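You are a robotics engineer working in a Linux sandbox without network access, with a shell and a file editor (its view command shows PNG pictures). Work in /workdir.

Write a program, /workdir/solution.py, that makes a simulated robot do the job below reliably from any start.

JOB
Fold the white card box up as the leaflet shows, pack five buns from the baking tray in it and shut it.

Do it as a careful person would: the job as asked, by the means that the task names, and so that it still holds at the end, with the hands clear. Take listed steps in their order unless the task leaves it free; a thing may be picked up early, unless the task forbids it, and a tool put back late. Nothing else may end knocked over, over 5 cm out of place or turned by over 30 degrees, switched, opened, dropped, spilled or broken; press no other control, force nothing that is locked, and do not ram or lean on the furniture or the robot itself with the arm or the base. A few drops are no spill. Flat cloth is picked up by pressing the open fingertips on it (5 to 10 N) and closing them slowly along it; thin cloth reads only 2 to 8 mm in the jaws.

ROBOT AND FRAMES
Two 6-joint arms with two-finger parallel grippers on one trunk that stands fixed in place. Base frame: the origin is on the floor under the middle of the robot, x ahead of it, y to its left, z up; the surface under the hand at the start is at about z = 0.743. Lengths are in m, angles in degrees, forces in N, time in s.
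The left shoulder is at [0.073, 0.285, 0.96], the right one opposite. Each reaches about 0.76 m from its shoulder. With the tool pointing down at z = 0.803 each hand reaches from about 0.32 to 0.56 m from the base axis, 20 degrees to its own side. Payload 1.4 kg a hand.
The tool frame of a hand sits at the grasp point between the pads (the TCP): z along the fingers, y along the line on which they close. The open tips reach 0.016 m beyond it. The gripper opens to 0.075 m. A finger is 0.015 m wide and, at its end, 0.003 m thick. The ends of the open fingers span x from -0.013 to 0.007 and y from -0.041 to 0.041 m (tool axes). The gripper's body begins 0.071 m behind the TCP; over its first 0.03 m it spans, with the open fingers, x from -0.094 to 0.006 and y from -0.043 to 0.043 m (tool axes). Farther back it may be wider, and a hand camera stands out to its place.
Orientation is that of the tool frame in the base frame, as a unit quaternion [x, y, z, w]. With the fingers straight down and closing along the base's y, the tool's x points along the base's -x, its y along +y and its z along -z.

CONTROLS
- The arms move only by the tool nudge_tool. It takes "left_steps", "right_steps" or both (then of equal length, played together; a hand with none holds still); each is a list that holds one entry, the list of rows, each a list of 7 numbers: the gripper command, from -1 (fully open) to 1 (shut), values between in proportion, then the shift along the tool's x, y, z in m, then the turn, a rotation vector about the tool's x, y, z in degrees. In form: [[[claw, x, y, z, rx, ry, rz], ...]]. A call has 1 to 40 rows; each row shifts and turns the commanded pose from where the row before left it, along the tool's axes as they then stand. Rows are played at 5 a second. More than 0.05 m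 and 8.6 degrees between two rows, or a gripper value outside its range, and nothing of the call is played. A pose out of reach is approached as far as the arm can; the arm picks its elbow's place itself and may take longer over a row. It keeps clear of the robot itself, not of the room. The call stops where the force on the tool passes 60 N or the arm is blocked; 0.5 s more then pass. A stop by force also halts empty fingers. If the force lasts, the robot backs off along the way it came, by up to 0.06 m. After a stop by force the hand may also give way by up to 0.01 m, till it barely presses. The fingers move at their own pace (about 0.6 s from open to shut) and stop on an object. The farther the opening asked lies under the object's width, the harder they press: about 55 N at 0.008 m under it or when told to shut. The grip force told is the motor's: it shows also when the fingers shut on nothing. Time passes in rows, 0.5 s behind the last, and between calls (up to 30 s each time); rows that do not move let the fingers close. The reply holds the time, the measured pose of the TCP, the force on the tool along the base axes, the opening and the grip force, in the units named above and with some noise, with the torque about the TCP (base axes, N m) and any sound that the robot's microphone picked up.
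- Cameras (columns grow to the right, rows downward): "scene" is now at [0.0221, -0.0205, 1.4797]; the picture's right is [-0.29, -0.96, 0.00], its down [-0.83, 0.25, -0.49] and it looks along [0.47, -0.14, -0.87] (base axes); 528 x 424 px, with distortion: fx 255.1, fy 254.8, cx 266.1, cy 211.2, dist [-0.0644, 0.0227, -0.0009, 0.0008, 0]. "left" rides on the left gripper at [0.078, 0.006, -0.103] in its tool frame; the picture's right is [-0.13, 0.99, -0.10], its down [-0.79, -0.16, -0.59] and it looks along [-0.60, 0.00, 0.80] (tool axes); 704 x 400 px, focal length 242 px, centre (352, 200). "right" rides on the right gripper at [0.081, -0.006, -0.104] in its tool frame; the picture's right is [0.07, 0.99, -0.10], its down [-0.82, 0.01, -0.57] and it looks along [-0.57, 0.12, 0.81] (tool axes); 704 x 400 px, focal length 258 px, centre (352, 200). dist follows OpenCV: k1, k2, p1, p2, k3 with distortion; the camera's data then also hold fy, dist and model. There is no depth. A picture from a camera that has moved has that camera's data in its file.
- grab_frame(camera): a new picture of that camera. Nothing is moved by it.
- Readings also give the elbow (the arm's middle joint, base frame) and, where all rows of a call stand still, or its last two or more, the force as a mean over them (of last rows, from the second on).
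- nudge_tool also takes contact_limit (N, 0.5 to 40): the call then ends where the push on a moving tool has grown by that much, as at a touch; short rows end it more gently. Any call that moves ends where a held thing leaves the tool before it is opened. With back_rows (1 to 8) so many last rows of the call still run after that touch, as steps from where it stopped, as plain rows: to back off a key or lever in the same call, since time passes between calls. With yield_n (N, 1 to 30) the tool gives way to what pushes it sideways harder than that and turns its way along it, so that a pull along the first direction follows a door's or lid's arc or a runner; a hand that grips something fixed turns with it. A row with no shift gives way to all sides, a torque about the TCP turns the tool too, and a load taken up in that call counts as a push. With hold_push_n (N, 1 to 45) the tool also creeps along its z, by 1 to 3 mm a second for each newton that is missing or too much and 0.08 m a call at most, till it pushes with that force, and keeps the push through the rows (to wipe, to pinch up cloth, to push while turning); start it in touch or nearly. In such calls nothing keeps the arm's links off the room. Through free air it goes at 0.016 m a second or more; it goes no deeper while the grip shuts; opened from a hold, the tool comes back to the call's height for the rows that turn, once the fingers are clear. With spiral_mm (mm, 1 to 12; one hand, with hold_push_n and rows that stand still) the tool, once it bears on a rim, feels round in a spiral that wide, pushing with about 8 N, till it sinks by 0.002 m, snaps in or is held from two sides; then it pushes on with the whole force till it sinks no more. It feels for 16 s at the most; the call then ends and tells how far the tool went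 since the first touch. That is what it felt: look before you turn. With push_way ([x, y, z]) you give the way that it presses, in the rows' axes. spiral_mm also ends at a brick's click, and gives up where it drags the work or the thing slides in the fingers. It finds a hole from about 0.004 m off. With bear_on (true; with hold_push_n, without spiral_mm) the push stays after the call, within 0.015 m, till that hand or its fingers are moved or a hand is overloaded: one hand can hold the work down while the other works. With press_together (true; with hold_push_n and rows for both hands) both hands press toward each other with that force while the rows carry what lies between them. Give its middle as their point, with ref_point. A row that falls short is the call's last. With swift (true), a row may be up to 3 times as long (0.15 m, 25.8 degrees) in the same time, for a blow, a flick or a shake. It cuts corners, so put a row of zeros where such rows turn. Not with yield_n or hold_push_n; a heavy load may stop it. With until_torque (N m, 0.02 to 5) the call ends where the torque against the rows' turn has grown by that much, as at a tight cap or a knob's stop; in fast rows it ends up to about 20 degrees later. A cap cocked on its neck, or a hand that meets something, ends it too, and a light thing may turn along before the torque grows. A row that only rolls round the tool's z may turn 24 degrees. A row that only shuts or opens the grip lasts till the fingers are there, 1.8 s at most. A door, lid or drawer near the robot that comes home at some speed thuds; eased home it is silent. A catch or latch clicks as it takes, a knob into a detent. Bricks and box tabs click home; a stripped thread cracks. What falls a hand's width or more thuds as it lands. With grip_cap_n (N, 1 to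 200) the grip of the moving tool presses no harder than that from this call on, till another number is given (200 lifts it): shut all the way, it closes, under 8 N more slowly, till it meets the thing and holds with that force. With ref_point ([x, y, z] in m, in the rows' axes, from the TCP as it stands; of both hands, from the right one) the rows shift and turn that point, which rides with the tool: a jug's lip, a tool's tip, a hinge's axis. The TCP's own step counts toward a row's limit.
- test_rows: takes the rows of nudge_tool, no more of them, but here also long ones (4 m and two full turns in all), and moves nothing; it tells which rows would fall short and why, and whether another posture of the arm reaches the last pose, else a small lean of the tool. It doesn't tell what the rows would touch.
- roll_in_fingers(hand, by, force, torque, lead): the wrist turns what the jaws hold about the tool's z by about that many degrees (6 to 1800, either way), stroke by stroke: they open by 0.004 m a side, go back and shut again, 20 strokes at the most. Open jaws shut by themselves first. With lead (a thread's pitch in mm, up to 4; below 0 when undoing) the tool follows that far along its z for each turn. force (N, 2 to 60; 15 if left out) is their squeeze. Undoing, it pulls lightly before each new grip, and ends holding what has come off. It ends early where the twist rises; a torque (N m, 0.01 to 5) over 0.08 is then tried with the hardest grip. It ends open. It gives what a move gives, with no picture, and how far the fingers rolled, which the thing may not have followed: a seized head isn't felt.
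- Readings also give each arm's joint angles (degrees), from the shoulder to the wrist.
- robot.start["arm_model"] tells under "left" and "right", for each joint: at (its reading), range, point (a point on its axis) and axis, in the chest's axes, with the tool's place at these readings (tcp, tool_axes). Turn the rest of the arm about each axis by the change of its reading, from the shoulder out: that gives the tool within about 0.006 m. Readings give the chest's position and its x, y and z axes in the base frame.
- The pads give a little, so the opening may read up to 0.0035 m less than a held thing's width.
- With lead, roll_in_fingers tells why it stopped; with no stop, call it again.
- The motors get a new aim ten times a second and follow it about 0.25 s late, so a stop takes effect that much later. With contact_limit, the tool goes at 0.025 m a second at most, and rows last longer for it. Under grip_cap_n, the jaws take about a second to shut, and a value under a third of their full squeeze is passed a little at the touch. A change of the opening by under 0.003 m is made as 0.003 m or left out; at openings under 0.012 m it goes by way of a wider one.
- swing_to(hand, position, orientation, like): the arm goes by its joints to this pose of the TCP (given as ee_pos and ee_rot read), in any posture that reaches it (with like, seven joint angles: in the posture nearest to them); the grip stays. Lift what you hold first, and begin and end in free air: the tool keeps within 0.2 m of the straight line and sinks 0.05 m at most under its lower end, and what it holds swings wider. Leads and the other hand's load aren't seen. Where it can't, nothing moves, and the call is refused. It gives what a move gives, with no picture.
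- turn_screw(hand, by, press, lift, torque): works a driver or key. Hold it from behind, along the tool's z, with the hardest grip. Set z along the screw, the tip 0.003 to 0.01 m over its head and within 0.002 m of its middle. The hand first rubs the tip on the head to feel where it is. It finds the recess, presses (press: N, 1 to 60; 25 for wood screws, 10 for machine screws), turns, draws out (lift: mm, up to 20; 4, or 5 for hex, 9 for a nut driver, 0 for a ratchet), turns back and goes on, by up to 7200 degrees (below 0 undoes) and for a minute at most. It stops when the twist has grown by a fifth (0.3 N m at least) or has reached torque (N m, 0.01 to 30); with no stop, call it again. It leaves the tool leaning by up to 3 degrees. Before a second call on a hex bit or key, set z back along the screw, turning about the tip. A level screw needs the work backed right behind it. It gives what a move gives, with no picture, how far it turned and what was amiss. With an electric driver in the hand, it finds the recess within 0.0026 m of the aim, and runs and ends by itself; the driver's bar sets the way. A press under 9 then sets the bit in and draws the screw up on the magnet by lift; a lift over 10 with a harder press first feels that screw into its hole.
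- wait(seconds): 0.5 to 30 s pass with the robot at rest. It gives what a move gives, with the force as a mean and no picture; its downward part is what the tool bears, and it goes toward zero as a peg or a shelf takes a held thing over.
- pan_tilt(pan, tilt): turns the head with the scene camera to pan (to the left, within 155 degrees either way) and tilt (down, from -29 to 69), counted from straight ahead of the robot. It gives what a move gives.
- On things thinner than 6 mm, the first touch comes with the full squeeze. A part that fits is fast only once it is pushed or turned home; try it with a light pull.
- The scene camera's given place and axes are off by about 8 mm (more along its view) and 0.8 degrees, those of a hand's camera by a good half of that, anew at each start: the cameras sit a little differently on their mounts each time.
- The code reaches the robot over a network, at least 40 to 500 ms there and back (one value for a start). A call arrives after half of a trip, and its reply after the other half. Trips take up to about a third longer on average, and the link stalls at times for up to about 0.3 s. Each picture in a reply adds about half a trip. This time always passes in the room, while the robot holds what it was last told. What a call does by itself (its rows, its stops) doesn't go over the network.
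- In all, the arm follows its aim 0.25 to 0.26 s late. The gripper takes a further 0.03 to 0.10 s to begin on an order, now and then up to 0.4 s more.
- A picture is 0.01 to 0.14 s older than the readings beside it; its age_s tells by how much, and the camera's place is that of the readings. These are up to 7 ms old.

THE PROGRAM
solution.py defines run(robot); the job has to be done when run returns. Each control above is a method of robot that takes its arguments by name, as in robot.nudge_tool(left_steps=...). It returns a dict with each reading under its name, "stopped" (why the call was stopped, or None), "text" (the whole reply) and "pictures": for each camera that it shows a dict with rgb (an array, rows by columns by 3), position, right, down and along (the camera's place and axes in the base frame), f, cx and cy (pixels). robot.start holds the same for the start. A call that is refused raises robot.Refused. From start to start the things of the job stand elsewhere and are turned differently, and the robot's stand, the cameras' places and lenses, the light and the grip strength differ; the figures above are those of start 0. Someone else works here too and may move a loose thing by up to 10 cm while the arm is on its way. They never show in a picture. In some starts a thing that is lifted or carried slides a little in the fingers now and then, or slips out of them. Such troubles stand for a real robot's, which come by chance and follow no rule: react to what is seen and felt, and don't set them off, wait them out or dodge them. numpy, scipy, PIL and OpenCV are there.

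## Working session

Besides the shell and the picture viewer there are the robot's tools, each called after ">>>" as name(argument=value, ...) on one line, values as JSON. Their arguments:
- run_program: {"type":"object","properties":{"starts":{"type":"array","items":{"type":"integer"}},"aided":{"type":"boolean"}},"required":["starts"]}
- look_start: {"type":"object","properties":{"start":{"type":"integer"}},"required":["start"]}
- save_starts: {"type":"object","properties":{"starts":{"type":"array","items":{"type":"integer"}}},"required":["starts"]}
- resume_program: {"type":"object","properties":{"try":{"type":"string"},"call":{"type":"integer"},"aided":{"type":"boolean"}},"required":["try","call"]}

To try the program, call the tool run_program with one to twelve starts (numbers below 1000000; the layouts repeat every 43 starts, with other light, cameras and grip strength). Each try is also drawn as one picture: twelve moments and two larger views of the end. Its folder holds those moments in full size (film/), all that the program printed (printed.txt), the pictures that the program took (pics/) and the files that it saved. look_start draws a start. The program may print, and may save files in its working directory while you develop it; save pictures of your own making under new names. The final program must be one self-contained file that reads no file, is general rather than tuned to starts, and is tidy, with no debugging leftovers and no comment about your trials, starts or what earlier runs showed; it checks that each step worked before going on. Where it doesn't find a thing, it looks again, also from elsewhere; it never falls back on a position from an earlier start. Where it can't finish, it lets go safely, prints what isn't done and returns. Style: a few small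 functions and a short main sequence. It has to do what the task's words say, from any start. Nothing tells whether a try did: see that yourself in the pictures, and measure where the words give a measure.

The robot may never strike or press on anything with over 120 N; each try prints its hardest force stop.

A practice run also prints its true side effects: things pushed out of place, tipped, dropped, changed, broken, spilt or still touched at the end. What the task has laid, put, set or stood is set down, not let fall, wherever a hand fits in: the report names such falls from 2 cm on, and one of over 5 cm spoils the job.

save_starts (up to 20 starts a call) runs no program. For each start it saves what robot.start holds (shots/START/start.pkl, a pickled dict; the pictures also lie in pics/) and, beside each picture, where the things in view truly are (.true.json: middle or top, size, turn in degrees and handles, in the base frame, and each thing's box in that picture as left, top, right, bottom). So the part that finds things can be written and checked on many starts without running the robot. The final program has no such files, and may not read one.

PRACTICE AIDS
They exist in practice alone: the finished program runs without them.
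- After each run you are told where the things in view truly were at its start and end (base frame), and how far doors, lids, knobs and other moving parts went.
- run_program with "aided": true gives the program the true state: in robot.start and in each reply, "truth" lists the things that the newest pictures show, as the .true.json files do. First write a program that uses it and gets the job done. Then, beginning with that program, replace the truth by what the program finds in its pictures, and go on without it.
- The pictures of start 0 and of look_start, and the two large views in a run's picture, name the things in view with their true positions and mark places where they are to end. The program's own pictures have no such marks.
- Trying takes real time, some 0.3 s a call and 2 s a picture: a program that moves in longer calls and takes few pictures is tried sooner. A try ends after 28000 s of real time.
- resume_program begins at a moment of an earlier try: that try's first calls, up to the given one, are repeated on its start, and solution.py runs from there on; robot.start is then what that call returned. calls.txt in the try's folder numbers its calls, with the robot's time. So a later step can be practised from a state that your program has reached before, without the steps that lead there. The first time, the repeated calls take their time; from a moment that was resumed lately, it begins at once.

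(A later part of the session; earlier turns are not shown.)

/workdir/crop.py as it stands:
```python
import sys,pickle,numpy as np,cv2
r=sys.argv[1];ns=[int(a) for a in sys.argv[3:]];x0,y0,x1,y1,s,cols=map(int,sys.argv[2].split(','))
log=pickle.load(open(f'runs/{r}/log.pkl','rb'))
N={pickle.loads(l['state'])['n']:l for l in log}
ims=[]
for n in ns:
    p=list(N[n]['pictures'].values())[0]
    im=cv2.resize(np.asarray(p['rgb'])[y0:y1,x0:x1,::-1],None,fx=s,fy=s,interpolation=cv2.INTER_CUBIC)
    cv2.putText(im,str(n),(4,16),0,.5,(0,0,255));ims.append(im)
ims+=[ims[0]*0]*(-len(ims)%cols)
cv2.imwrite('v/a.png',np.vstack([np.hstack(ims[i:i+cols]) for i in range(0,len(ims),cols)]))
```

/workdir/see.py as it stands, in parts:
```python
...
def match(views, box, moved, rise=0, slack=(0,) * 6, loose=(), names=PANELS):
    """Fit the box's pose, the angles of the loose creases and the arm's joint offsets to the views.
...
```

```bash
cd /workdir; cat > marks.py <<'E'
import sys,re,glob
for d in sorted(glob.glob(f'runs/{sys.argv[1]}*')):
    t=0;out=[]
    for l in open(d+'/notes.txt'):
        m=re.match(r'\d+ (\d+)s ',l)
        if m: t=m[1];n=l.split()[0]
        if l.startswith('##'): out.append(f"{l.split()[1]}:{l.split('call ')[1].split()[0]}({t}s)")
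        if l.startswith('!!'): out.append(f'!{n}')
    print(d[5:],*out)
E
python3 marks.py 084; grep -h '## [78]' runs/084_start*/notes.txt | cut -c1-170 | sed 's/Ls.*iw?\?[0-9]*//'; for s in 2 7 12; do echo == $s; sed -n '/## 7/,/## 8\|!! F/p' runs/084_start$s/notes.txt | cut -c1-170 | head -32; done
```

```text
084_start0 0:36(47s) 1:47(70s) 2:309(396s) 3:320(416s) 4:382(572s) 5:576(805s) 6:774(1036s) !1086 7:1121(1481s) 8:1176(1559s) 9:1325(1820s) !1509 !1704
084_start12 0:21(26s) 1:32(48s) 2:309(390s) 3:320(410s) 4:383(558s) 5:606(802s) 6:868(1077s) 7:1103(1366s) 8:1151(1428s) !1474 !1555 !1786
084_start2 0:51(50s) 1:62(72s) 2:284(321s) 3:295(340s) 4:357(484s) 5:522(660s) 6:616(770s) 7:878(1066s) !894 !925 !956
084_start28 0:21(27s) 1:32(52s) 2:283(402s) 3:294(424s) 4:356(582s) 5:508(778s) !765 6:898(1272s) 7:1110(1567s) 8:1165(1656s) !1303 !1340
084_start33 0:21(27s) 1:32(50s) 2:256(337s) 3:267(357s) 4:329(511s) 5:523(743s) 6:737(990s) 7:976(1298s) 8:1031(1375s) 9:1208(1676s) !1392 !1590 !1788
084_start37 0:21(27s) 1:32(51s) 2:304(397s) 3:315(418s) 4:377(570s) 5:542(773s) 6:658(922s) 7:868(1207s) 8:923(1288s) 9:1188(1799s) !1372 !1567 !1583
084_start7 0:6(7s) 1:17(28s) 2:261(277s) 3:272(294s) 4:334(431s) 5:516(615s) 6:608(720s) 7:818(950s) 8:873(1017s) !1055 !1075 !1095
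## 7 fold_the_wings_and_the_flap call 1121 box 425 138 745 -1  Lw84 Rw92 fl51
## 8 raise_the_back_wall call 1176 box 389 130 744 -10  bw33 Lw84 Rw92 fl42
## 7 fold_the_wings_and_the_flap call 1103 box 440 133 745 -4  Lw84 Rw84 fl47
## 8 raise_the_back_wall call 1151 box 439 134 745 -4  bw32 Lw84 Rw84 fl42
## 7 fold_the_wings_and_the_flap call 878 box 424 180 738 -1  Lw91 Rw92 fl48
## 7 fold_the_wings_and_the_flap call 1110 box 430 132 745 -5  Lw82 Rw93 fl48
## 8 raise_the_back_wall call 1165 box 464 110 745 -10  bw34 Lw82 Rw93 fl40
## 7 fold_the_wings_and_the_flap call 976 box 429 141 735 0  Lw91 Rw86 fl43
## 8 raise_the_back_wall call 1031 box 390 134 735 -7  bw32 Lw91 Rw86 fl36
## 7 fold_the_wings_and_the_flap call 868 box 437 133 732 -6  Lw85 Rw87 fl45
## 8 raise_the_back_wall call 923 box 406 135 732 -4  bw32 Lw85 Rw87 fl39
## 7 fold_the_wings_and_the_flap call 818 box 432 139 733 1  Lw91 Rw90 fl42
## 8 raise_the_back_wall call 873 box 393 132 733 -6  bw30 Lw91 Rw90 fl37
== 2
## 7 fold_the_wings_and_the_flap call 878 box 424 180 738 -1 Ls89 Rs89 LF?90 RF?90 LB87 RB87 fw?90 wt?80 iw?99 Lw91 Rw92 fl48
880 1072s l [-94   0  30] err [-2  0 -2  0  0  0] w 2.4/0 | 421 179 738 -2
882 1076s l [-128   21   80] err [-1  0  2  0  0  0] w 74.7/75 | 385 190 738 -9
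884 1079s l [-52 145  97] err [ 1 -2  2  0  0  0] w 74.7/75 |
    look 0.71 pose err [ 2.2 -0.6  0.4  1.3] wt 89/80 iw 89/99 Lw 94/91 off [0.  0.  0.1 0.1 0.3 0. ]
887 1084s l [ -2 301 100] err [-2  1  0  0  0  0] w 74.7/75 |
889 1092s r [ -2 -28  -9] err [ -2  -8 -11  -2   0   0] w 0.0/0 F[-1  0 22] g28 |
891 1094s l [-12 372 101] err [-3  2  1  0  0  0] w 74.7/75 |
894 1097s l [-146  421   99] err [-4  0 -1  0  0  0] w 74.7/75 |
    look 0.84 pose err [ 2.2 -1.4  0.4  0.6] wt 89/80 iw 89/99 Lw 94/91 fl 45/48 off [-0.   0.1  0.1  0.2 -0.1  0.1]
!! FAILED the left arm can't reach its work ['raise_the_back_wall:1042', 'raise_back:838', 'travel:254', 'to:236', 'fail:154']
== 7
## 7 fold_the_wings_and_the_flap call 818 box 432 139 733 1 Ls89 Rs89 LF?90 RF?90 LB87 RB87 fw?90 wt?81 iw?98 Lw91 Rw90 fl42
820 956s l [-93  45  29] err [-1  0 -3  0  0  0] w 2.3/0 | 428 139 733 1
822 960s l [-120   49   76] err [ 1 -1 -2  0  0  0] w 75.0/75 | 394 132 733 -7
824 962s l [-52 191  92] err [ 0 -1 -3  0  0  0] w 75.0/75 |
    look 0.99 pose err [-5.7  0.   0.5 -0.7] wt 89/81 iw 89/98 off [0.  0.1 0.1 0.1 0.1 0. ]
827 966s l [  0 300 102] err [0 0 2 0 0 0] w 75.0/75 |
829 974s r [ -6 -27  -8] err [ -6  -7 -10  -2   1   0] w 0.0/0 F[-2 -1 22] g25 |
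831 976s l [ -8 370 103] err [1 1 3 0 0 0] w 75.0/75 |
834 978s l [-138  422  102] err [-1 -1  2  0  0  0] w 75.0/75 |
    look 0.86 pose err [-4.1  0.6  0.5 -0.5] wt 89/81 iw 89/98 off [-0.   0.1  0.2 -0.  -0.3  0. ]
837 985s l [  1 343  16] err [ 1 -1  2 -1  0  0] w 2.3/0 |
839 986s l [  1 336  61] err [ 1  0 -2  0  0  0] w 2.3/0 | lid5 fl41
841 988s l [  2 318 109] err [ 2 -1 -2  0  0  0] w 2.3/0 | lid11 fl38
843 989s l [  1 292 152] err [ 1  1 -1  0  0  0] w 2.3/0 | lid13 fl37
845 990s l [  1 257 189] err [ 1  1 -1  0  0  0] w 2.3/0 | fl35
847 992s l [  2 216 218] err [ 2  1 -1  0  0  0] w 2.3/0 | lid12 fl34
849 993s l [  2 167 239] err [ 2 -2  1  0  0  0] w 2.3/0 | lid11 fl33
851 994s l [  1 122 248] err [1 3 0 0 0 0] w 2.3/0 | 393 132 733 -7 fl34
853 995s l [  1  77 249] err [1 5 1 1 0 0] w 2.3/0 F[ 1  5 -3] g30 | fl36
855 996s l [  1  72 249] err [1 1 2 0 0 0] w 2.3/0 F[ 7 -2  0] g31 | lid10 fl34
857 998s l [  1  72 249] err [1 1 2 0 0 0] w 2.3/0 |
859 999s l [  1  72 249] err [1 1 2 0 0 0] w 2.3/0 |
861 1000s l [  1 125 249] err [ 1 -3  2 -1  0  0] w 2.3/0 | lid6 fl33
863 1001s l [  0 186 233] err [ 0 -1  2 -1  0  0] w 2.3/0 | 393 132 733 -6 lid4 fl35
865 1003s l [ -1 239 204] err [-1 -1  1 -1  0  0] w 2.3/0 | lid2 fl37
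867 1005s l [  1 241 244] err [1 1 1 0 0 0] w 75.0/75 |
869 1007s r [ -6 -20   2] err [-4  1  0  0  1  0] w 0.0/0 |
871 1013s r [ -58 -646  225] err [ 0 -1 -1  0  0  0] w 75.0/75 | bw30
873 1017s l [-184  347  226] err [2 1 0 0 0 0] w 75.0/75 |
## 8 raise_the_back_wall call 873 box 393 132 733 -6 Ls89 Rs?89 LF?90 RF?90 LB87 RB87 fw?90 wt?81 iw?98 bw30 Lw91 Rw90 fl37
== 12
## 7 fold_the_wings_and_the_flap call 1103 box 440 133 745 -4 Ls89 Rs89 LF?90 RF?90 LB86 RB87 fw?90 wt?81 iw?98 Lw84 Rw84 fl47
1105 1372s l [  3 299 101] err [ 3 -1  1  0 -1  0] w 74.8/75 |
1107 1380s r [ -5 -25  -5] err [-5 -5 -7 -2  0  0] w 0.0/0 F[-2 -1 22] g40 |
1109 1382s l [ -5 371 101] err [ 1  1  1  0 -1  0] w 74.8/75 |
1112 1385s l [-55 289  99] err [ 1 -2 -1  0  0  0] w 74.8/75 |
    look 0.88 pose err [-5.8  0.1 -3.7 -0.8] wt 89/81 iw 89/98 off [-0.1  0.1  0.1  0.2 -0.3  0. ]
1115 1392s l [  0 342  15] err [0 1 0 0 0 0] w 2.3/0 | fl49
1117 1394s l [  1 334  63] err [ 1  1 -2  0  0  0] w 2.3/0 | lid6 fl47
1119 1395s l [  2 316 111] err [ 2  0 -1  0  0  0] w 2.3/0 | lid12 fl44
1121 1397s l [  2 288 152] err [ 2 -1 -2  0  0  0] w 2.3/0 | lid13 fl43
1123 1398s l [  1 254 190] err [1 0 0 0 0 0] w 2.3/0 | fl41
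1125 1400s l [  2 213 217] err [ 2  0 -1  0  0  0] w 2.3/0 | lid12 fl40
1127 1401s l [  0 166 236] err [ 0  0 -1  0  0  0] w 2.3/0 | 439 134 745 -4 lid11 fl39
1129 1403s l [  0 119 245] err [ 0  2 -1  0  0  0] w 2.3/0 | fl40
1131 1404s l [  0  72 246] err [0 3 0 1 0 0] w 2.3/0 F[-3  6 -6] g30 | lid9
1133 1406s l [  0  70 246] err [0 1 0 0 0 0] w 2.3/0 | fl39
1135 1407s l [  0  70 246] err [0 1 0 0 0 0] w 2.3/0 |
1137 1408s l [  0  70 246] err [0 1 0 0 0 0] w 2.3/0 |
1139 1410s l [  0 124 246] err [ 0 -2  0  0 -1  0] w 2.3/0 | lid5
1141 1411s l [ -1 181 233] err [-1 -3  2 -1  0  0] w 2.3/0 | lid4
1143 1413s l [ -2 235 205] err [-2 -2  2 -1  1  0] w 2.3/0 | lid2 fl41
1145 1416s l [  2 234 244] err [2 1 2 0 0 0] w 75.0/75 | LB87 fl42
1147 1418s r [ -4 -20   2] err [-5  2  0  0  1  0] w 0.0/0 F[ 6  2 -2] g40 |
1149 1425s r [-129 -647  219] err [-2  1  0  0  0  0] w 75.0/75 | RB88 bw32
1151 1428s l [-214  351  220] err [1 2 1 0 0 0] w 75.0/75 |
## 8 raise_the_back_wall call 1151 box 439 134 745 -4 Ls89 Rs?89 LF?90 RF?90 LB87 RB88 fw?90 wt?81 iw?98 bw32 Lw84 Rw84 fl42
```

```bash
cd /workdir && for s in 7; do echo == $s; sed -n '/## 8/,/## 9\|!! F/p' runs/084_start$s/notes.txt | grep -v 'w 7[45]\.[0-9]/75 |$' | sed 's/  */ /g; s/\[ /[/g; s/wt 89.*off/off/' | cut -c1-200 | head -70; done
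```

```text
== 7
## 8 raise_the_back_wall call 873 box 393 132 733 -6 Ls89 Rs?89 LF?90 RF?90 LB87 RB87 fw?90 wt?81 iw?98 bw30 Lw91 Rw90 fl37
 buns [48 -349] [102 -292] [53 -167] [116 -379] [152 -204] true [123 -383 15] [108 -294 15] [53 -352 15] [159 -204 15] [57 -168 15]
 buns [65 -166] [170 -204] [122 -288] true [123 -383 15] [108 -294 15] [53 -352 15] [159 -205 15] [57 -168 15]
 buns [65 -168] [168 -204] true [123 -383 15] [108 -294 15] [53 -352 15] [159 -205 15] [57 -168 15]
882 1031s r [65 -170 7] err [1 -1 0 0 0 0] w 48.5/0 |
884 1032s r [64 -172 16] err [1 -3 -4 0 1 0] w 48.5/0 |
886 1036s r [2 2 68] err [2 -1 -2 0 0 0] w 48.5/0 |
 approach 0.59 pose err [-5.8 -1. 0.5 -0.3] off [0. 0. 0. -0.1 -0. 0. ]
889 1038s r [0 1 64] err [0 -3 -5 -1 0 0] w 48.5/0 |
891 1040s r [-1 3 9] err [-1 0 2 0 0 0] w 48.5/0 |
893 1043s r [1 -9 70] err [1 -2 0 0 0 0] w 58.7/58 F[-5 -6 0] g0 |
 buns [48 -349] [102 -292] [-4 1] [116 -379] [152 -204] true [0 5 14] [108 -294 15] [53 -352 15] [159 -204 15] [123 -383 15]
 buns [0 0] [142 -428] true [0 5 14] [108 -294 15] [53 -352 15] [159 -204 15] [123 -383 15]
 buns [0 0] [56 -362] [124 -392] [142 -428] true [0 5 14] [108 -294 15] [53 -352 15] [159 -204 15] [123 -383 15]
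904 1062s l [-4 0 4] err [-3 0 -4 0 0 0] w 49.7/0 |
906 1064s l [-2 0 17] err [-1 -1 -3 0 0 0] w 49.7/0 |
908 1067s l [37 57 42] err [0 0 -1 0 0 0] w 49.7/0 |
 approach 0.73 pose err [-2.5 -1.2 0.5 -0.5] off [-0. 0.1 0.1 0.1 -0.1 0. ]
911 1069s l [37 57 41] err [0 0 -1 0 0 0] w 49.7/0 |
913 1071s l [36 57 6] err [-1 0 -1 0 0 0] w 49.7/0 |
915 1074s l [34 58 72] err [-3 -1 0 0 0 0] w 59.8/60 |
 buns [49 -349] [102 -292] [117 -379] [33 50] [152 -203] true [36 54 14] [108 -294 15] [53 -352 15] [159 -204 15] [123 -383 15]
 buns [169 -199] [56 41] true [36 54 14] [108 -294 15] [53 -352 15] [159 -205 15] [123 -383 15]
 buns [169 -199] true [36 54 14] [107 -294 15] [52 -352 15] [158 -205 15] [122 -383 15]
926 1095s r [169 -202 7] err [1 -1 0 0 0 0] w 49.5/0 |
928 1096s r [168 -203 18] err [0 -3 -1 0 0 0] w 49.5/0 |
930 1100s r [-2 3 69] err [-2 0 0 0 0 0] w 49.5/0 |
 approach 0.56 pose err [-4.9 -1. 0.5 -0.3] off [0. 0. 0. -0.1 0. -0. ]
933 1101s r [-1 1 65] err [-1 -2 -4 0 0 0] w 49.5/0 |
935 1104s r [0 2 9] err [0 -1 2 0 0 0] w 49.5/0 |
937 1107s r [2 -9 72] err [2 -2 1 0 0 0] w 59.6/60 |
 buns [48 -349] [102 -292] [-4 0] [116 -379] [35 50] true [36 54 14] [1 4 14] [53 -352 15] [123 -383 15] [108 -294 15]
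 buns [1 -2] [37 51] [54 -362] true [36 54 14] [1 4 14] [53 -352 15] [123 -383 15] [108 -294 15]
 buns [43 51] [1 -2] true [36 54 14] [1 4 14] [53 -352 15] [123 -383 15] [108 -294 15]
948 1128s l [-1 -2 5] err [0 1 -2 0 0 0] w 49.7/0 |
950 1130s l [0 -3 20] err [1 0 0 0 0 0] w 49.7/0 |
952 1134s l [-37 56 43] err [0 -1 0 0 0 0] w 49.7/0 |
 approach 0.79 pose err [-2.2 -2.8 0.5 -0.7] off [-0. -0. 0. 0.1 -0. 0. ]
955 1136s l [-37 58 43] err [0 1 0 0 0 0] w 49.7/0 |
957 1138s l [-36 56 8] err [1 -1 0 0 0 0] w 49.7/0 |
959 1141s l [-36 59 73] err [1 0 0 0 0 0] w 59.8/60 |
 buns [48 -349] [102 -293] [-39 49] [116 -379] [33 50] true [36 54 14] [-37 53 14] [53 -352 15] [123 -383 15] [108 -294 15]
 buns [122 -294] [134 -381] true [36 54 14] [-37 53 14] [52 -352 15] [122 -383 15] [107 -294 15]
 buns [122 -294] [134 -379] true [36 54 14] [-37 53 14] [52 -352 15] [122 -383 15] [107 -294 15]
970 1161s r [120 -296 8] err [0 -1 0 0 0 0] w 47.1/0 |
972 1162s r [120 -295 20] err [0 0 0 0 0 0] w 47.1/0 |
974 1166s r [-1 3 71] err [-1 0 2 0 0 0] w 47.1/0 |
 approach 0.62 pose err [-6.1 -0.5 0.5 -0.1] off [0. 0. -0. -0.1 0.1 -0. ]
977 1168s r [-1 1 65] err [-1 -2 -4 -1 0 0] w 47.1/0 |
979 1171s r [0 3 11] err [0 -1 4 0 0 0] w 47.1/0 |
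981 1174s r [0 -8 70] err [0 -1 0 0 0 0] w 57.3/57 |
 buns [48 -349] [116 -379] [-39 49] [35 50] [-4 3] true [36 54 14] [-37 53 14] [-1 6 14] [53 -352 15] [123 -383 15]
 buns [69 -357] [129 -390] [58 47] true [36 54 14] [-37 53 14] [-1 6 14] [52 -352 15] [122 -383 15]
 buns [71 -354] [133 -385] true [36 54 14] [-37 53 14] [-1 6 14] [52 -352 15] [122 -383 15]
992 1193s r [70 -357 6] err [1 -2 -2 0 0 0] w 49.9/0 |
994 1194s r [71 -357 18] err [2 -2 -2 0 0 0] w 49.9/0 |
996 1199s r [37 -49 67] err [0 -2 -2 0 0 0] w 49.9/0 |
 approach 0.51 pose err [-2.8 5.4 0.5 -0.2] off [0. -0.1 -0.1 -0.1 0.2 -0. ]
999 1200s r [38 -46 69] err [1 1 -1 0 0 0] w 49.9/0 |
1001 1203s r [37 -46 10] err [0 1 3 0 0 0] w 49.9/0 |
1003 1206s r [40 -57 70] err [3 0 -1 0 0 0] w 59.8/60 |
 buns [115 -380] [-39 49] [34 -45] [35 50] [-6 3] true [36 54 14] [-37 53 14] [-1 6 14] [37 -42 14] [123 -383 15]
 buns [140 -383] true [36 54 14] [-37 53 14] [-1 6 14] [37 -42 14] [122 -383 15]
 buns [140 -383] true [36 54 14] [-37 53 14] [-1 6 14] [37 -42 14] [122 -383 15]
1014 1224s r [137 -383 7] err [-1 0 0 0 0 0] w 48.1/0 |
1016 1226s r [137 -384 20] err [-1 -1 1 0 0 0] w 48.1/0 |
1018 1232s r [-40 -48 70] err [-3 -1 1 0 0 0] w 48.1/0 |
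 approach 0.58 pose err [-3.7 1. 0.5 -0.7] off [0. -0.1 -0.1 -0. 0. 0. ]
1021 1233s r [-37 -46 69] err [0 0 0 0 0 0] w 48.1/0 |
1023 1236s r [-37 -45 11] err [0 2 4 0 0 0] w 48.3/0 |
```

```bash
cd /workdir && cat > nt.sh <<'E'
# nt.sh RUN a b [width]
awk -v a=$2 -v b=$3 '$1 ~ /^[0-9]+$/ {n=$1} n>=a && n<=b' runs/$1/notes.txt | grep -v 'w 7[45]\.[0-9]/75 |$' | sed 's/  */ /g; s/\[ /[/g; s/wt 89[^ ]* iw [^ ]*//; s/ off \[.*//; s/stops so far: [0-9]*//; s/; the commanded.*//' | cut -c1-${4:-190}
E
chmod +x nt.sh; ./nt.sh 084_start7 1025 1056; python3 crop.py 084_start7 150,150,400,330,4,1 1028
```

```text
1025 1239s r [-38 -56 68] err [-1 1 -3 0 0 0] w 58.2/58 |
 buns [-41 -39] [-39 49] [35 50] [35 -45] true [36 54 14] [-37 53 14] [-1 6 14] [37 -42 14] [-38 -36 14]
 buns [-38 -41] [41 53] true [36 54 14] [-37 53 14] [-1 6 14] [37 -42 14] [-38 -36 14]
 buns [-38 -41] [43 53] true [36 54 14] [-37 53 14] [-1 6 14] [37 -42 14] [-38 -36 14]
1036 1259s l [-41 -43 7] err [-1 0 -1 0 0 0] w 49.0/0 |
1038 1261s l [-38 -44 21] err [1 -1 1 0 0 0] w 49.0/0 |
1040 1269s l [0 7 43] err [0 0 0 0 0 0] w 49.0/0 |
 approach 0.67 pose err [-3.1 -2.3 0.5 -0.4]  lid 8/-1 fl 43/37
1043 1271s l [0 7 43] err [0 0 0 0 0 0] w 49.0/0 |
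1045 1273s l [5 6 22] err [5 -1 14 0 -1 0] w 49.0/0 F[-1 -1 7] g4 |
1047 1276s l [0 8 74] err [0 1 1 0 0 0] w 59.1/59 |
 buns [-40 50] [34 -44] [35 52] true [36 54 14] [-37 53 14] [-1 6 14] [37 -42 14] [2 4 39]
 buns [39 -50] true [36 54 14] [-37 53 14] [-1 6 14] [37 -42 14] [2 4 39]
 buns true [36 54 14] [-37 53 14] [-1 6 14] [37 -42 14] [2 4 39]
!! FAILED a bun is not where it was ['pack_the_buns:1065', 'move_bun:942', 'take_bun:929']
```

View /workdir/v/a.png

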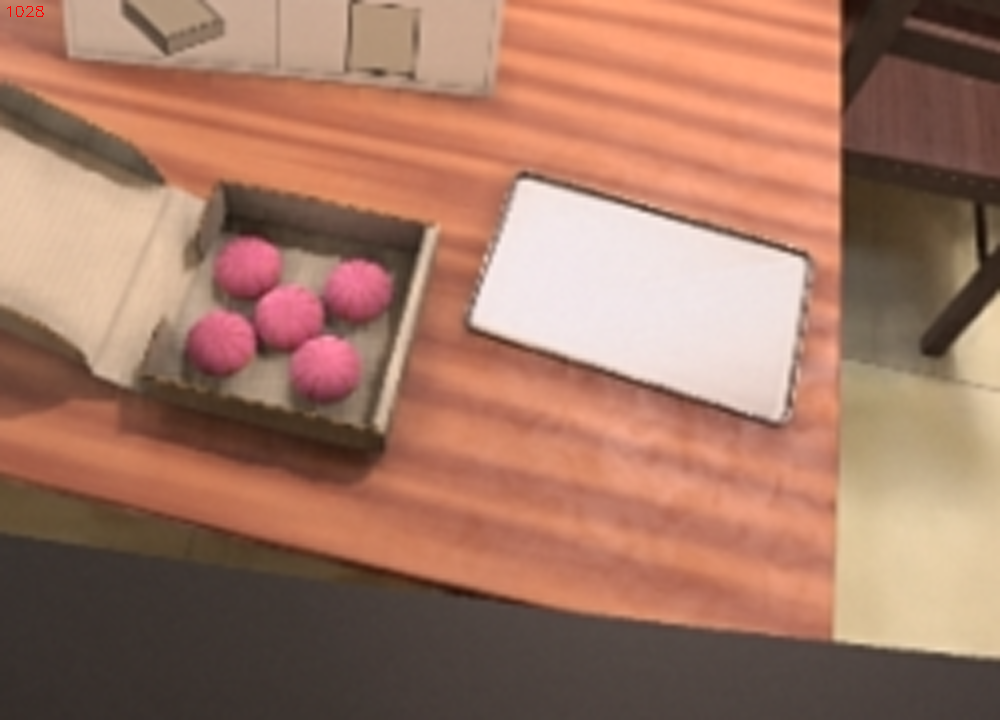

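```bash
cd /workdir && ./nt.sh 084_start0 1325 1420 130
```

```text
1327 1827s r [3 -109 103] err [3 1 3 1 0 0] w 74.9/75 | 
 approach 0.66 pose err [5. 2.1 1.9 0.8]  lid 8/-1 Lw 89/84 Rw 95/92 fl 47/42
1330 1832s r [0 -102 37] err [0 -2 -1 -1 0 0] w 0.0/0 | 
1332 1836s l [2 372 46] err [2 -1 0 0 0 0] w 74.9/75 | 
1334 1838s l [0 339 78] err [0 1 0 0 0 0] w 74.9/75 | 
1336 1839s l [1 323 102] err [1 0 1 0 0 0] w 74.9/75 | fl43 
1338 1840s l [0 303 121] err [0 0 0 0 0 0] w 74.9/75 | fl44 
1340 1842s l [0 283 138] err [0 1 0 0 0 0] w 74.9/75 | 
1342 1843s l [-1 258 153] err [-1 -1 0 0 0 0] w 74.9/75 | 
1344 1845s l [1 235 165] err [1 1 0 0 0 0] w 74.9/75 | lid2 
1346 1846s l [-1 208 173] err [-1 0 0 0 0 0] w 74.9/75 | lid3 
1348 1848s l [0 184 179] err [0 1 0 1 0 0] w 74.9/75 | 389 130 745 -10 lid4 
1350 1849s l [0 158 183] err [0 0 0 0 0 0] w 74.9/75 | 389 129 744 -10 lid5 
1352 1851s l [0 132 159] err [0 0 1 0 0 0] w 74.9/75 F[6 3 0] g0 | lid7 
1354 1852s l [1 120 118] err [1 0 1 0 0 0] w 74.9/75 | 389 126 744 -10 LB89 RB89 bw86 
1356 1854s l [0 109 114] err [0 1 -2 0 0 0] w 74.9/75 | LB90 RB90 bw90 lid8 
1358 1855s l [1 99 114] err [1 2 1 0 0 0] w 74.9/75 | lid14 
1360 1856s l [1 90 106] err [1 1 2 0 0 0] w 74.9/75 | lid20 
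1362 1858s l [1 82 96] err [1 -1 1 0 0 0] w 74.9/75 | 389 126 744 -11 lid28 
1364 1859s l [1 77 87] err [1 -2 3 0 0 0] w 74.9/75 | lid35 
1366 1861s l [0 74 76] err [0 -2 2 0 0 0] w 74.9/75 | lid42 
1368 1862s l [0 73 69] err [0 -2 1 -1 0 0] w 74.9/75 | lid49 Lw86 
1370 1864s l [0 71 63] err [0 -1 1 0 0 0] w 74.9/75 | lid57 Lw87 
1372 1865s l [0 69 58] err [0 -1 0 0 0 0] w 74.9/75 | lid64 
1374 1868s r [2 -100 123] err [2 -1 0 -1 0 0] w 0.0/0 | 
1376 1869s r [0 -99 122] err [0 0 1 -1 0 0] w 0.0/0 | 
1378 1870s l [-1 70 58] err [-1 1 0 0 0 0] w 74.9/75 | 388 126 744 -11 
1380 1872s r [-1 -99 117] err [-1 -1 -1 -1 0 0] w 0.0/0 | fl46 
1382 1873s l [-1 69 57] err [-1 -1 0 0 0 0] w 74.9/75 | 
1384 1874s r [-1 -98 115] err [-1 -1 0 -1 0 0] w 0.0/0 | fl50 
1386 1875s l [-1 69 57] err [-1 -1 0 0 0 0] w 74.9/75 | 
1388 1877s r [-1 -97 112] err [-1 -1 -1 -1 0 0] w 0.0/0 | lid65 fl57 
1390 1878s l [-1 69 57] err [-1 -1 -1 0 0 0] w 74.9/75 | fl56 
1392 1879s r [1 -93 111] err [1 0 1 0 0 0] w 0.0/0 | 389 126 744 -10 lid66 fl58 
1394 1880s l [-1 69 57] err [-1 0 -1 0 0 0] w 74.9/75 | 
1396 1882s r [1 -91 109] err [1 -1 0 0 0 0] w 0.0/0 | 389 127 744 -10 lid67 
1398 1883s l [-1 69 56] err [-1 0 -1 0 0 0] w 74.9/75 | 
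1400 1884s r [1 -88 106] err [1 0 -1 0 0 -1] w 0.0/0 | 389 129 744 -11 bw89 lid69 
1402 1885s l [-1 70 56] err [-1 1 -2 0 0 0] w 74.9/75 | 
1404 1886s r [1 -86 105] err [1 0 0 0 0 0] w 0.0/0 | 389 131 744 -11 lid70 
1406 1888s l [0 71 56] err [0 2 -1 1 0 0] w 74.9/75 | 
1408 1889s r [0 -81 103] err [0 1 0 0 0 0] w 0.0/0 | 390 134 744 -11 LB89 RB89 bw88 lid72 
1410 1890s l [0 69 56] err [0 0 -1 1 0 0] w 74.9/75 | 
1412 1892s r [0 -80 102] err [0 0 1 0 0 0] w 0.0/0 | 390 135 744 -11 
1414 1893s l [0 69 56] err [0 0 -1 1 0 0] w 74.9/75 | 
1416 1894s r [0 -79 99] err [0 -1 -1 0 0 0] w 0.0/0 | bw86 lid75 
1418 1895s l [0 70 56] err [0 1 -1 1 0 0] w 74.9/75 | 
1420 1896s r [0 -77 98] err [0 -2 -1 -1 0 0] w 0.0/0 | lid76 fl62 
```

```bash
cd /workdir && ./nt.sh 084_start33 1208 1280 130 | awk 'NR<6 || NR%2==0'
```

```text
 approach 0.68 pose err [4.1 0.3 1.7 0.1]  lid 8/-1 Lw 88/91 fl 42/36
1213 1689s r [2 -104 39] err [2 -4 1 0 1 0] w 0.0/0 |
1221 1697s l [-1 304 122] err [-1 0 1 1 0 0] w 75.0/75 | fl37
1227 1701s l [2 235 165] err [2 1 0 1 0 0] w 75.0/75 | lid3
1229 1703s l [1 208 174] err [1 0 0 0 0 0] w 75.0/75 | lid4
1233 1706s l [-1 158 182] err [-1 0 -1 1 0 0] w 75.0/75 | 390 133 735 -7 lid5
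1237 1709s l [0 120 117] err [0 1 0 0 0 0] w 75.0/75 | LB89 bw88 lid8
1241 1712s l [1 99 112] err [1 2 -1 1 0 0] w 75.0/75 | 390 127 735 -7 lid13
1245 1714s l [0 84 97] err [0 0 3 0 0 1] w 75.0/75 | RB90 lid26
1249 1717s l [1 73 77] err [1 -4 3 -1 0 0] w 75.0/75 | lid41
1253 1720s l [0 70 64] err [0 -2 1 0 0 0] w 75.0/75 | lid56
1257 1724s r [0 -102 122] err [0 -3 -1 0 0 0] w 0.0/0 | fl38
1261 1726s l [0 68 58] err [0 -1 0 0 0 1] w 75.0/75 | lid66
1267 1730s r [1 -99 116] err [1 -1 0 0 0 0] w 0.0/0 | bw89 lid67 fl44
1275 1735s r [0 -93 112] err [0 1 1 0 0 0] w 0.0/0 | bw86 lid72 fl46
```

```bash
cd /workdir && ./nt.sh 084_start0 1421 1580 110 | grep -v '| *$' | sed 's/ err \[\([^ ]* [^ ]* [^ ]*\)[^]]*\]/ e[\1]/; s/ w [0-9./]*//' | awk 'NR%2==0 || /!!|look|appr/'; ls runs/084_start0/film
```

```text
1428 1902s r [-1 -73 96] e[-1 -1 -2] | fl63 
1432 1904s r [-1 -75 92] e[-1 -1 0] | lid78 
1440 1909s r [-1 -77 80] e[-1 -1 0] | lid81 
1444 1912s r [-1 -79 72] e[-1 -1 -1] | bw87 lid83 fl61 
1448 1914s r [0 -79 67] e[0 -1 0] | lid85 
1452 1917s r [0 -79 63] e[0 0 2] | 391 135 744 -11 lid88 fl48 
1456 1919s r [4 -72 62] e[4 7 7] | 387 123 744 -10 lid86 
1464 1924s r [2 -73 60] e[2 6 6] | fl41 
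1472 1929s r [0 -83 58] e[0 3 4] | lid87 fl36 
1480 1934s r [0 -92 57] e[0 2 3] | fl33 
1484 1936s r [1 -97 55] e[1 1 1] | 386 120 744 -10 fl31 
1490 1941s l [1 65 42] e[1 -2 3] | bw90 lid86 
1496 1947s l [1 67 93] e[1 0 0] | LB89 RB89 bw86 lid77 fl45 
1500 1956s l [-32 -81 97] e[4 1 2] | 333 -26 744 -3 
!! FAILED the box is not to be seen ['shut_the_lid:1075', 'look:575']
 approach 0.26 pose e[97.3 138.7 1.9]  bw 88/47 lid 92/50 Lw 89/84 Rw 95/92 fl 85/46
00_0s.png
01_64s.png
02_143s.png
03_285s.png
04_558s.png
05_767s.png
06_1050s.png
07_1439s.png
08_1667s.png
09_1785s.png
10_1983s.png
11_2147s.png
```

```bash
cd /workdir && for s in 28 12 37; do echo == $s; sed -n '/## 8/,/## 9/p' runs/084_start$s/notes.txt | grep '| [0-9][0-9][0-9] \|!!\|stopped\|heard' | sed 's/  */ /g; s/\[ /[/g' | cut -c1-170 | head -12; done; python3 strokes.py 084_start0 775 1130 | cut -c1-150;  python3 strokes.py 084_start28 900 1110 | cut -c1-120
```

```text
== 28
1209 1737s l [-277 351 214] err [-3 -1 -2 0 0 0] w 74.9/75 | 464 112 745 -10 bw33
1233 1783s r [58 -276 8] err [-2 4 0 0 0 0] w 24.3/0 | stopped in row 17 (right hand): the held thing left the tool; the commanded pose is now the measured one
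1298 1903s r [105 -152 72] err [105 -156 -2 -7 5 -45] w 17.3/0 F[-6 -2 -2] g0 | stopped in row 12 (right hand): the held thing left the tool; the commanded pose is now th
!! FAILED the right arm can't reach its work ['pack_the_buns:1065', 'move_bun:954', 'to:236', 'fail:154']
1329 1956s l [-3 2 69] err [-3 -1 -3 0 0 0] w 47.4/0 | 398 158 745 -31 RB87 bw32
1334 1963s l [-3 4 7] err [-3 1 -3 1 0 0] w 26.6/0 | 391 142 745 -19 Rs90 LB87 fw90 bw31 stopped in row 10 (left hand): the held thing left the tool; the commanded pose i
1336 1965s l [-1 3 7] err [-1 0 -3 0 0 0] w 24.3/0 | 391 139 745 -18 fw89
!! FAILED the right arm can't reach its work ['pack_the_buns:1065', 'move_bun:942', 'take_bun:926', 'travel:254', 'to:236', 'fail:154']
== 12
1327 1719s l [-215 352 217] err [-1 2 -2 -1 0 0] w 74.5/75 | 436 137 745 -2 bw29 lid-2 Lw79
1362 1781s l [-1 8 45] err [-1 1 2 0 0 0] w 44.5/0 | 439 138 745 -1 RB83
1367 1784s l [1 8 45] err [1 1 2 0 0 0] w 44.5/0 | 440 138 745 -1
1369 1786s l [6 4 22] err [6 -3 14 -1 -2 0] w 44.3/0 F[-1 0 6] g6 | 447 145 745 0
1382 1814s l [75 71 14] err [7 -1 8 0 -2 0] w 2.7/0 | 408 223 745 -40 Rs92 LB86 RB88
1384 1816s l [70 71 17] err [1 -1 -2 0 0 0] w 2.7/0 | 402 224 746 -39 Rs91
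1386 1819s l [60 55 78] err [3 -3 2 0 0 0] w 54.6/55 | 401 224 745 -39
1397 1841s l [29 79 16] err [7 1 8 0 -1 0] w 41.4/0 | 410 222 745 -42 Rs89 RB87
1401 1844s l [38 59 42] err [1 2 -1 0 0 1] w 41.4/0 | 412 220 745 -43
1408 1852s l [38 59 73] err [1 2 0 0 0 1] w 55.0/55 | 423 219 745 -44
1419 1876s l [-86 23 43] err [4 -28 35 -7 -1 0] w 0.0/0 F[-1 -1 25] g2 | 425 222 745 -44 wt90 iw91
1423 1881s l [-91 49 85] err [1 -2 0 0 0 0] w 54.6/55 | 425 216 745 -43 fw89 wt88
== 37
783 fl 75/0(1) 65/0(-2) 65/4(-2) 65/8(-3) 60/8(-5) 55/8(-6) 49/8(-6) -> 8
812 fl 75/8(1) 66/8(-2) 66/3(-2) 65/8(-3) 65/14(-3) 64/20(-4) 63/30(-4) -> 27
841 fl 75/27(1) 58/37(-7) 50/64(-8) 43/84(-8) 38/96(-7) 75/51(0) 75/51(1) -> 51 54
862 Rw 74/0(-4) 66/0(-4) 64/6(-5) 63/10(-6) 63/16(-7) 59/16(-8) 54/16(-9) -> 16
891 Rw 75/16(-7) 67/2(-8) 67/5(-9) 67/9(-11) 66/16(-11) 65/23(-11) 64/33(-12) -> 26
920 Rw 75/26(-6) 62/26(-11) 55/50(-13) 50/65(-9) 42/78(-5) 75/40(0) 75/40(-1) -> 40 43
941 Rw 75/40(-6) 60/44(-12) 38/90(-22) 27/116(-15) 15/126(-8) 15/126(-3) 75/72(-3) -> 72
964 Rw 75/72(-5) 60/72(-11) 41/116(-20) 18/164(-19) 18/160(-9) 18/160(-9) 75/93(1) -> 93
994 Lw 74/0(12) 65/0(12) 65/5(11) 64/9(10) 64/16(8) 59/3(5) 54/3(3) -> 3
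1023 Lw 75/3(11) 65/3(8) 65/6(8) 65/11(7) 64/17(6) 64/24(3) 62/34(1) -> 29
1052 Lw 75/29(10) 59/34(2) 51/63(-3) 44/82(-4) 37/99(-4) 75/54(0) 75/54(-1) -> 54
!! FAILED the left arm was stopped on its way ['fold_the_wings_and_the_flap:1034', 'crease:739', 'lever:718', 'go:276', 'fail:154']
1073 Lw 75/54(12) 53/62(0) 36/98(-6) 17/154(-6) 16/105(22) 16/103(15) 75/105(1) -> 84 89
## 7 fold_the_wings_and_the_flap call 1121 box 425 138 745 -1 Ls89 Rs89 LF?90 RF?90 LB87 RB87 fw?89 wt?85 iw?94 Lw84 Rw92 fl51
907 fl 74/0(2) 66/0(-2) 65/5(-3) 65/9(-3) 65/15(-4) 64/22(-5) 63/30(-6) -> 27
936 fl 75/27(0) 62/29(-4) 56/53(-6) 49/74(-8) 42/90(-8) 75/48(0) 75/48(0) -> 48
957 Rw 74/0(-5) 63/0(-2) 62/6(-3) 62/10(-4) 61/16(-4) 61/22(-4) 60/31(-3) -> 13 20
986 Rw 75/13(-4) 63/13(-8) 60/35(-11) 57/52(-10) 53/64(-10) 75/33(-1) 75/33(1) -> 33
1007 Rw 75/33(-4) 61/34(-10) 55/58(-14) 43/86(-15) 23/122(-18) 12/145(-9) 75/80(-1) -> 80
1030 Rw 75/80(-3) 55/80(-12) 40/126(-18) 19/164(-18) 19/160(-9) 19/160(-10) 75/93(-1) -> 93
1060 Lw 75/0(11) 67/2(8) 67/6(7) 67/11(6) 66/17(4) 66/24(2) 64/33(0) -> 30
1089 Lw 75/30(9) 62/31(3) 54/55(-1) 31/98(-7) 13/143(-5) 13/144(2) 75/82(2) -> 82 85
## 7 fold_the_wings_and_the_flap call 1110 box 430 132 745 -5 Ls89 Rs89 LF?90 RF?90 LB87 RB87 fw?89 wt?84 iw?95 Lw82 Rw9
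```

```bash
cd /workdir && ./nt.sh 084_start0 1078 1088 230; ./nt.sh 084_start28 1226 1240 200;  ./nt.sh 084_start28 1290 1304 200; ./nt.sh 084_start12 1323 1327 120; sed -n '/## 8/,/## 9/p' runs/084_start37/notes.txt | grep ' w [0-9.]*/0 ' | awk '{printf "%s%s ", $1,$3; for(i=1;i<NF;i++) if($i=="w") printf "%s; ", $(i+1)}'
```

```text
1078 1420s l [-83 231 -5] err [0 -1 -5 0 0 1] w 52.8/53 F[-3 0 26] g0 | Lw62
1080 1422s l [-70 231 2] err [6 0 -5 -1 -1 1] w 35.6/31 F[-2 3 29] g0 | Lw98
1082 1424s l [-61 231 1] err [6 0 -6 0 -1 1] w 16.8/15 F[0 2 30] g13 | Lw154
1084 1426s l [-80 226 21] err [-22 -6 16 -3 5 -1] w 16.2/15 | 423 137 745 -2 Lw105 Rw92 stopped in row 3 (left hand): the held thing left the tool
1086 1428s l [-72 227 13] err [-15 -5 8 -2 5 -1] w 15.8/15 | 409 129 746 -9 tilt 1 Lw103  stopped in row 5 (left hand): the arm was blocked (hand on something outside)
!! FAILED the left arm was stopped on its way ['fold_the_wings_and_the_flap:1034', 'crease:739', 'lever:718', 'go:276', 'fail:154']
1088 1430s r [-176 -639 219] err [-1 0 0 0 0 0] w 74.6/75 | 412 130 745 -10 Lw105 
 buns [66 -278] [136 -245] [207 -206] [19 4] true [37 55 14] [243 -185 15] [240 -279 15] [88 -264 15] [161 -229 15]
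 buns [62 -279] [134 -246] [11 2] [201 -209] true [37 55 14] [243 -185 15] [240 -279 15] [88 -264 15] [161 -229 15]
1233 1783s r [58 -276 8] err [-2 4 0 0 0 0] w 24.3/0 | stopped in row 17 (right hand): the held thing left the tool
1235 1786s r [59 -279 7] err [-1 0 0 0 0 0] w 0.0/0 |
1237 1787s r [60 -279 18] err [-1 0 -1 0 0 0] w 0.0/0 |
1239 1791s r [51 -283 81] err [0 0 -2 0 0 0] w 54.4/55 |
1291 1888s r [143 -251 69] err [1 0 2 0 0 0] w 74.9/75 F[-10 -2 0] g0 |
 buns [142 -251] [218 -208] [214 -300] true [38 56 14] [-36 53 14] [240 -279 15] [243 -185 15] [161 -229 15]
1294 1896s r [140 -251 6] err [0 1 -2 0 0 0] w 48.6/0 |
1296 1898s r [140 -250 19] err [0 2 0 0 0 0] w 48.6/0 F[10 2 -2] g2 |
1298 1903s r [105 -152 72] err [105 -156 -2 -7 5 -45] w 17.3/0 F[-6 -2 -2] g0 | stopped in row 12 (right hand): the held thing left the tool
1300 1906s r [2 5 77] err [2 1 4 0 0 0] w 0.0/0 |
 approach 0.58 pose err [11.2 7.6 -0.8 1.4]  lid 8/-1 Lw 85/82 fl 47/40
1303 1909s r [0 2 71] err [0 -1 -3 0 0 0] w 0.0/0 F[7 5 -1] g4 |
!! FAILED the right arm can't reach its work ['pack_the_buns:1065', 'move_bun:954', 'to:236', 'fail:154']
1323 1709s l [3 1 24] err [3 -2 7 -1 -1 0] w 48.5/0 |
1325 1712s l [-1 -5 78] err [-1 1 -2 0 0 0] w 58.6/58 |
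1327 1719s l [-215 352 217] err [-1 2 -2 -1 0 0] w 74.5/75 | 436 137 745 -2 bw29 lid-2 Lw79
 buns [-41 51] [-42 -51] [37 53] [28 -34] true [36 52 15] [-38 52 15] [3 3 15] [23 -36 24] [-39 -48 15]
932r 2.4/0; 934r 2.4/0; 947r 43.9/0; 949r 43.9/0; 951r 0.0/0; 954r 0.0/0; 967r 2.2/0; 969r 2.2/0; 982r 42.2/0; 984r 42.2/0; 986r 42.2/0; 989r 42.2/0; 991r 42.2/0; 1004l 42.0/0; 1006l 42.0/0; 1008l 42.0/0; 1011l 42.0/0; 1013l 42.0/0; 1026r 44.2/0; 1028r 44.2/0; 1030r 0.0/0; 1033r 0.0/0; 1046r 43.9/0; 1048r 43.9/0; 1050r 0.0/0; 1053r 0.0/0; 1066r 43.9/0; 1068r 43.9/0; 1070r 0.0/0; 1073r 0.0/0; 1086r 39.8/0; 1088r 39.8/0; 1090r 39.8/0; 1093r 39.8/0; 1095r 39.8/0; 1108l 40.3/0; 1110l 40.3/0; 1112l 40.3/0; 1115l 40.3/0; 1117l 40.3/0; 1130r 43.7/0; 1132r 43.7/0; 1134r 43.7/0; 1137r 43.7/0; 1139r 43.7/0; 1152r 39.6/0; 1154r 39.6/0; 1156r 39.6/0; 1159r 39.6/0; 1161r 39.6/0; 1174r 39.8/0; 1176r 39.8/0; 1178r 39.8/0; 1181r 39.8/0; 1183r 39.8/0; 
```

```bash
cd /workdir && ./nt.sh 084_start37 925 1073 190 | grep -v 'approach\|w 5[0-9.]*/5\| w 0.0/0 .*| *$' | sed 's/(right hand): the held thing//' | awk '/buns/{c++; if(c>1 && prev~/buns/) next} {print; prev=$0}'
```

```text
 buns [213 -287] [181 -173] [308 -307] true [209 -291 14] [254 -365 14] [308 -311 14] [138 -232 14] [181 -173 14]
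932 1307s r [179 -174 3] err [0 0 -4 0 0 0] w 2.4/0 |
934 1309s r [178 -174 11] err [-2 0 -8 0 1 0] w 2.4/0 |
 buns [157 -239] [221 -307] [254 -385] [216 -181] [322 -343] true [224 -304 14] [258 -384 14] [320 -339 14] [161 -237 14] [219 -179 14]
947 1339s r [226 -171 5] err [2 1 -1 0 0 0] w 43.9/0 |
949 1341s r [220 -174 10] err [-3 -2 -9 -1 1 0] w 43.9/0 |
 buns [220 -311] [157 -245] [252 -391] [214 -191] [318 -347] true [218 -188 14] [256 -389 14] [318 -344 14] [159 -243 14] [223 -310 14]
961 1366s r [212 -192 68] err [0 0 1 0 0 0] w 74.9/75 F[7 3 0] g0 |
 buns [229 -304] [220 -185] [317 -337] true [218 -188 14] [256 -389 14] [318 -344 14] [159 -243 14] [223 -310 14]
967 1380s r [219 -182 5] err [1 1 -2 0 0 0] w 2.2/0 |
969 1382s r [216 -185 10] err [-3 -2 -9 -1 1 0] w 2.2/0 F[-8 -4 -1] g32 |
 buns [238 -320] [179 -245] [259 -401] [327 -369] [251 -203] true [254 -201 14] [261 -399 14] [328 -365 14] [182 -245 14] [239 -317 14]
982 1408s r [188 -244 4] err [0 -1 -4 0 0 0] w 42.2/0 |
984 1409s r [187 -244 15] err [-1 -1 -4 -1 1 0] w 42.2/0 F[-8 -3 0] g2 |
986 1415s r [0 4 74] err [0 1 2 0 0 0] w 42.2/0 |
989 1417s r [-1 1 65] err [-1 -3 -8 -1 0 0] w 42.2/0 |
991 1420s r [0 3 8] err [0 -1 -3 0 0 0] w 42.2/0 |
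 buns [-4 2] [238 -320] [259 -400] [328 -368] [251 -203] true [254 -200 14] [0 5 14] [328 -364 14] [261 -399 14] [239 -317 14]
1004 1447s l [-5 -3 4] err [-3 0 -3 0 0 0] w 42.0/0 |
1006 1449s l [-3 -4 17] err [-2 -1 -3 0 0 0] w 42.0/0 |
1008 1453s l [37 56 43] err [0 -1 0 0 0 0] w 42.0/0 |
1011 1456s l [36 58 42] err [-1 1 0 0 0 0] w 42.0/0 |
1013 1458s l [34 57 6] err [-3 0 -2 0 0 0] w 42.0/0 |
 buns [238 -320] [31 50] [259 -401] [327 -368] [251 -203] true [254 -200 14] [34 54 14] [328 -364 14] [261 -399 14] [239 -317 14]
1026 1490s r [259 -190 6] err [0 1 -1 0 0 0] w 44.2/0 |
1028 1491s r [253 -191 8] err [-6 -1 -11 -1 1 0] w 44.2/0 |
 buns [31 52] [236 -324] [257 -403] [245 -205] [323 -371] true [248 -203 14] [34 54 14] [326 -367 14] [259 -401 14] [238 -321 14]
1046 1531s r [255 -192 9] err [1 1 2 0 0 0] w 43.9/0 |
1048 1533s r [251 -194 14] err [-3 -1 -5 -1 1 0] w 43.9/0 F[9 2 -3] g4 |
 buns [31 52] [230 -328] [253 -407] [243 -209] [319 -373] true [245 -206 14] [34 54 14] [321 -371 14] [254 -404 14] [234 -325 14]
1066 1573s r [252 -196 7] err [1 1 0 0 0 0] w 43.9/0 |
1068 1575s r [247 -199 10] err [-4 -2 -9 -1 1 0] w 43.9/0 |
```

```bash
cd /workdir && cat crop.py; grep -n 'grab_frame' runs/084_start37/calls.txt | sed -n '/^92[0-9]/,/^103[0-9]/p' | cut -c1-60 | tr '\n' ';'; python3 crop.py 084_start37 0,0,704,400,1,2 930 945 965 1024
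```

```text
import sys,pickle,numpy as np,cv2
r=sys.argv[1];ns=[int(a) for a in sys.argv[3:]];x0,y0,x1,y1,s,cols=map(int,sys.argv[2].split(','))
log=pickle.load(open(f'runs/{r}/log.pkl','rb'))
N={pickle.loads(l['state'])['n']:l for l in log}
ims=[]
for n in ns:
    p=list(N[n]['pictures'].values())[0]
    im=cv2.resize(np.asarray(p['rgb'])[y0:y1,x0:x1,::-1],None,fx=s,fy=s,interpolation=cv2.INTER_CUBIC)
    cv2.putText(im,str(n),(4,16),0,.5,(0,0,255));ims.append(im)
ims+=[ims[0]*0]*(-len(ims)%cols)
cv2.imwrite('v/a.png',np.vstack([np.hstack(ims[i:i+cols]) for i in range(0,len(ims),cols)]))
924:924 1287.7 s grab_frame;927:927 1294.3 s grab_frame;930:930 1297.3 s grab_frame;939:939 1318.6 s grab_frame;942:942 1325.3 s grab_frame;945:945 1328.5 s grab_frame;952:952 1346.4 s grab_frame;959:959 1360.0 s grab_frame;962:962 1366.7 s grab_frame;965:965 1369.6 s grab_frame;974:974 1391.0 s grab_frame;977:977 1397.1 s grab_frame;980:980 1400.2 s grab_frame;987:987 1415.1 s grab_frame;996:996 1431.7 s grab_frame;999:999 1436.7 s grab_frame;1002:1002 1439.7 s grab_frame;1009:1009 1453.3 s grab_frame;1018:1018 1468.9 s grab_frame;1021:1021 1475.8 s grab_frame;1024:1024 1478.9 s grab_frame;1031:1031 1497.5 s grab_frame;
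```

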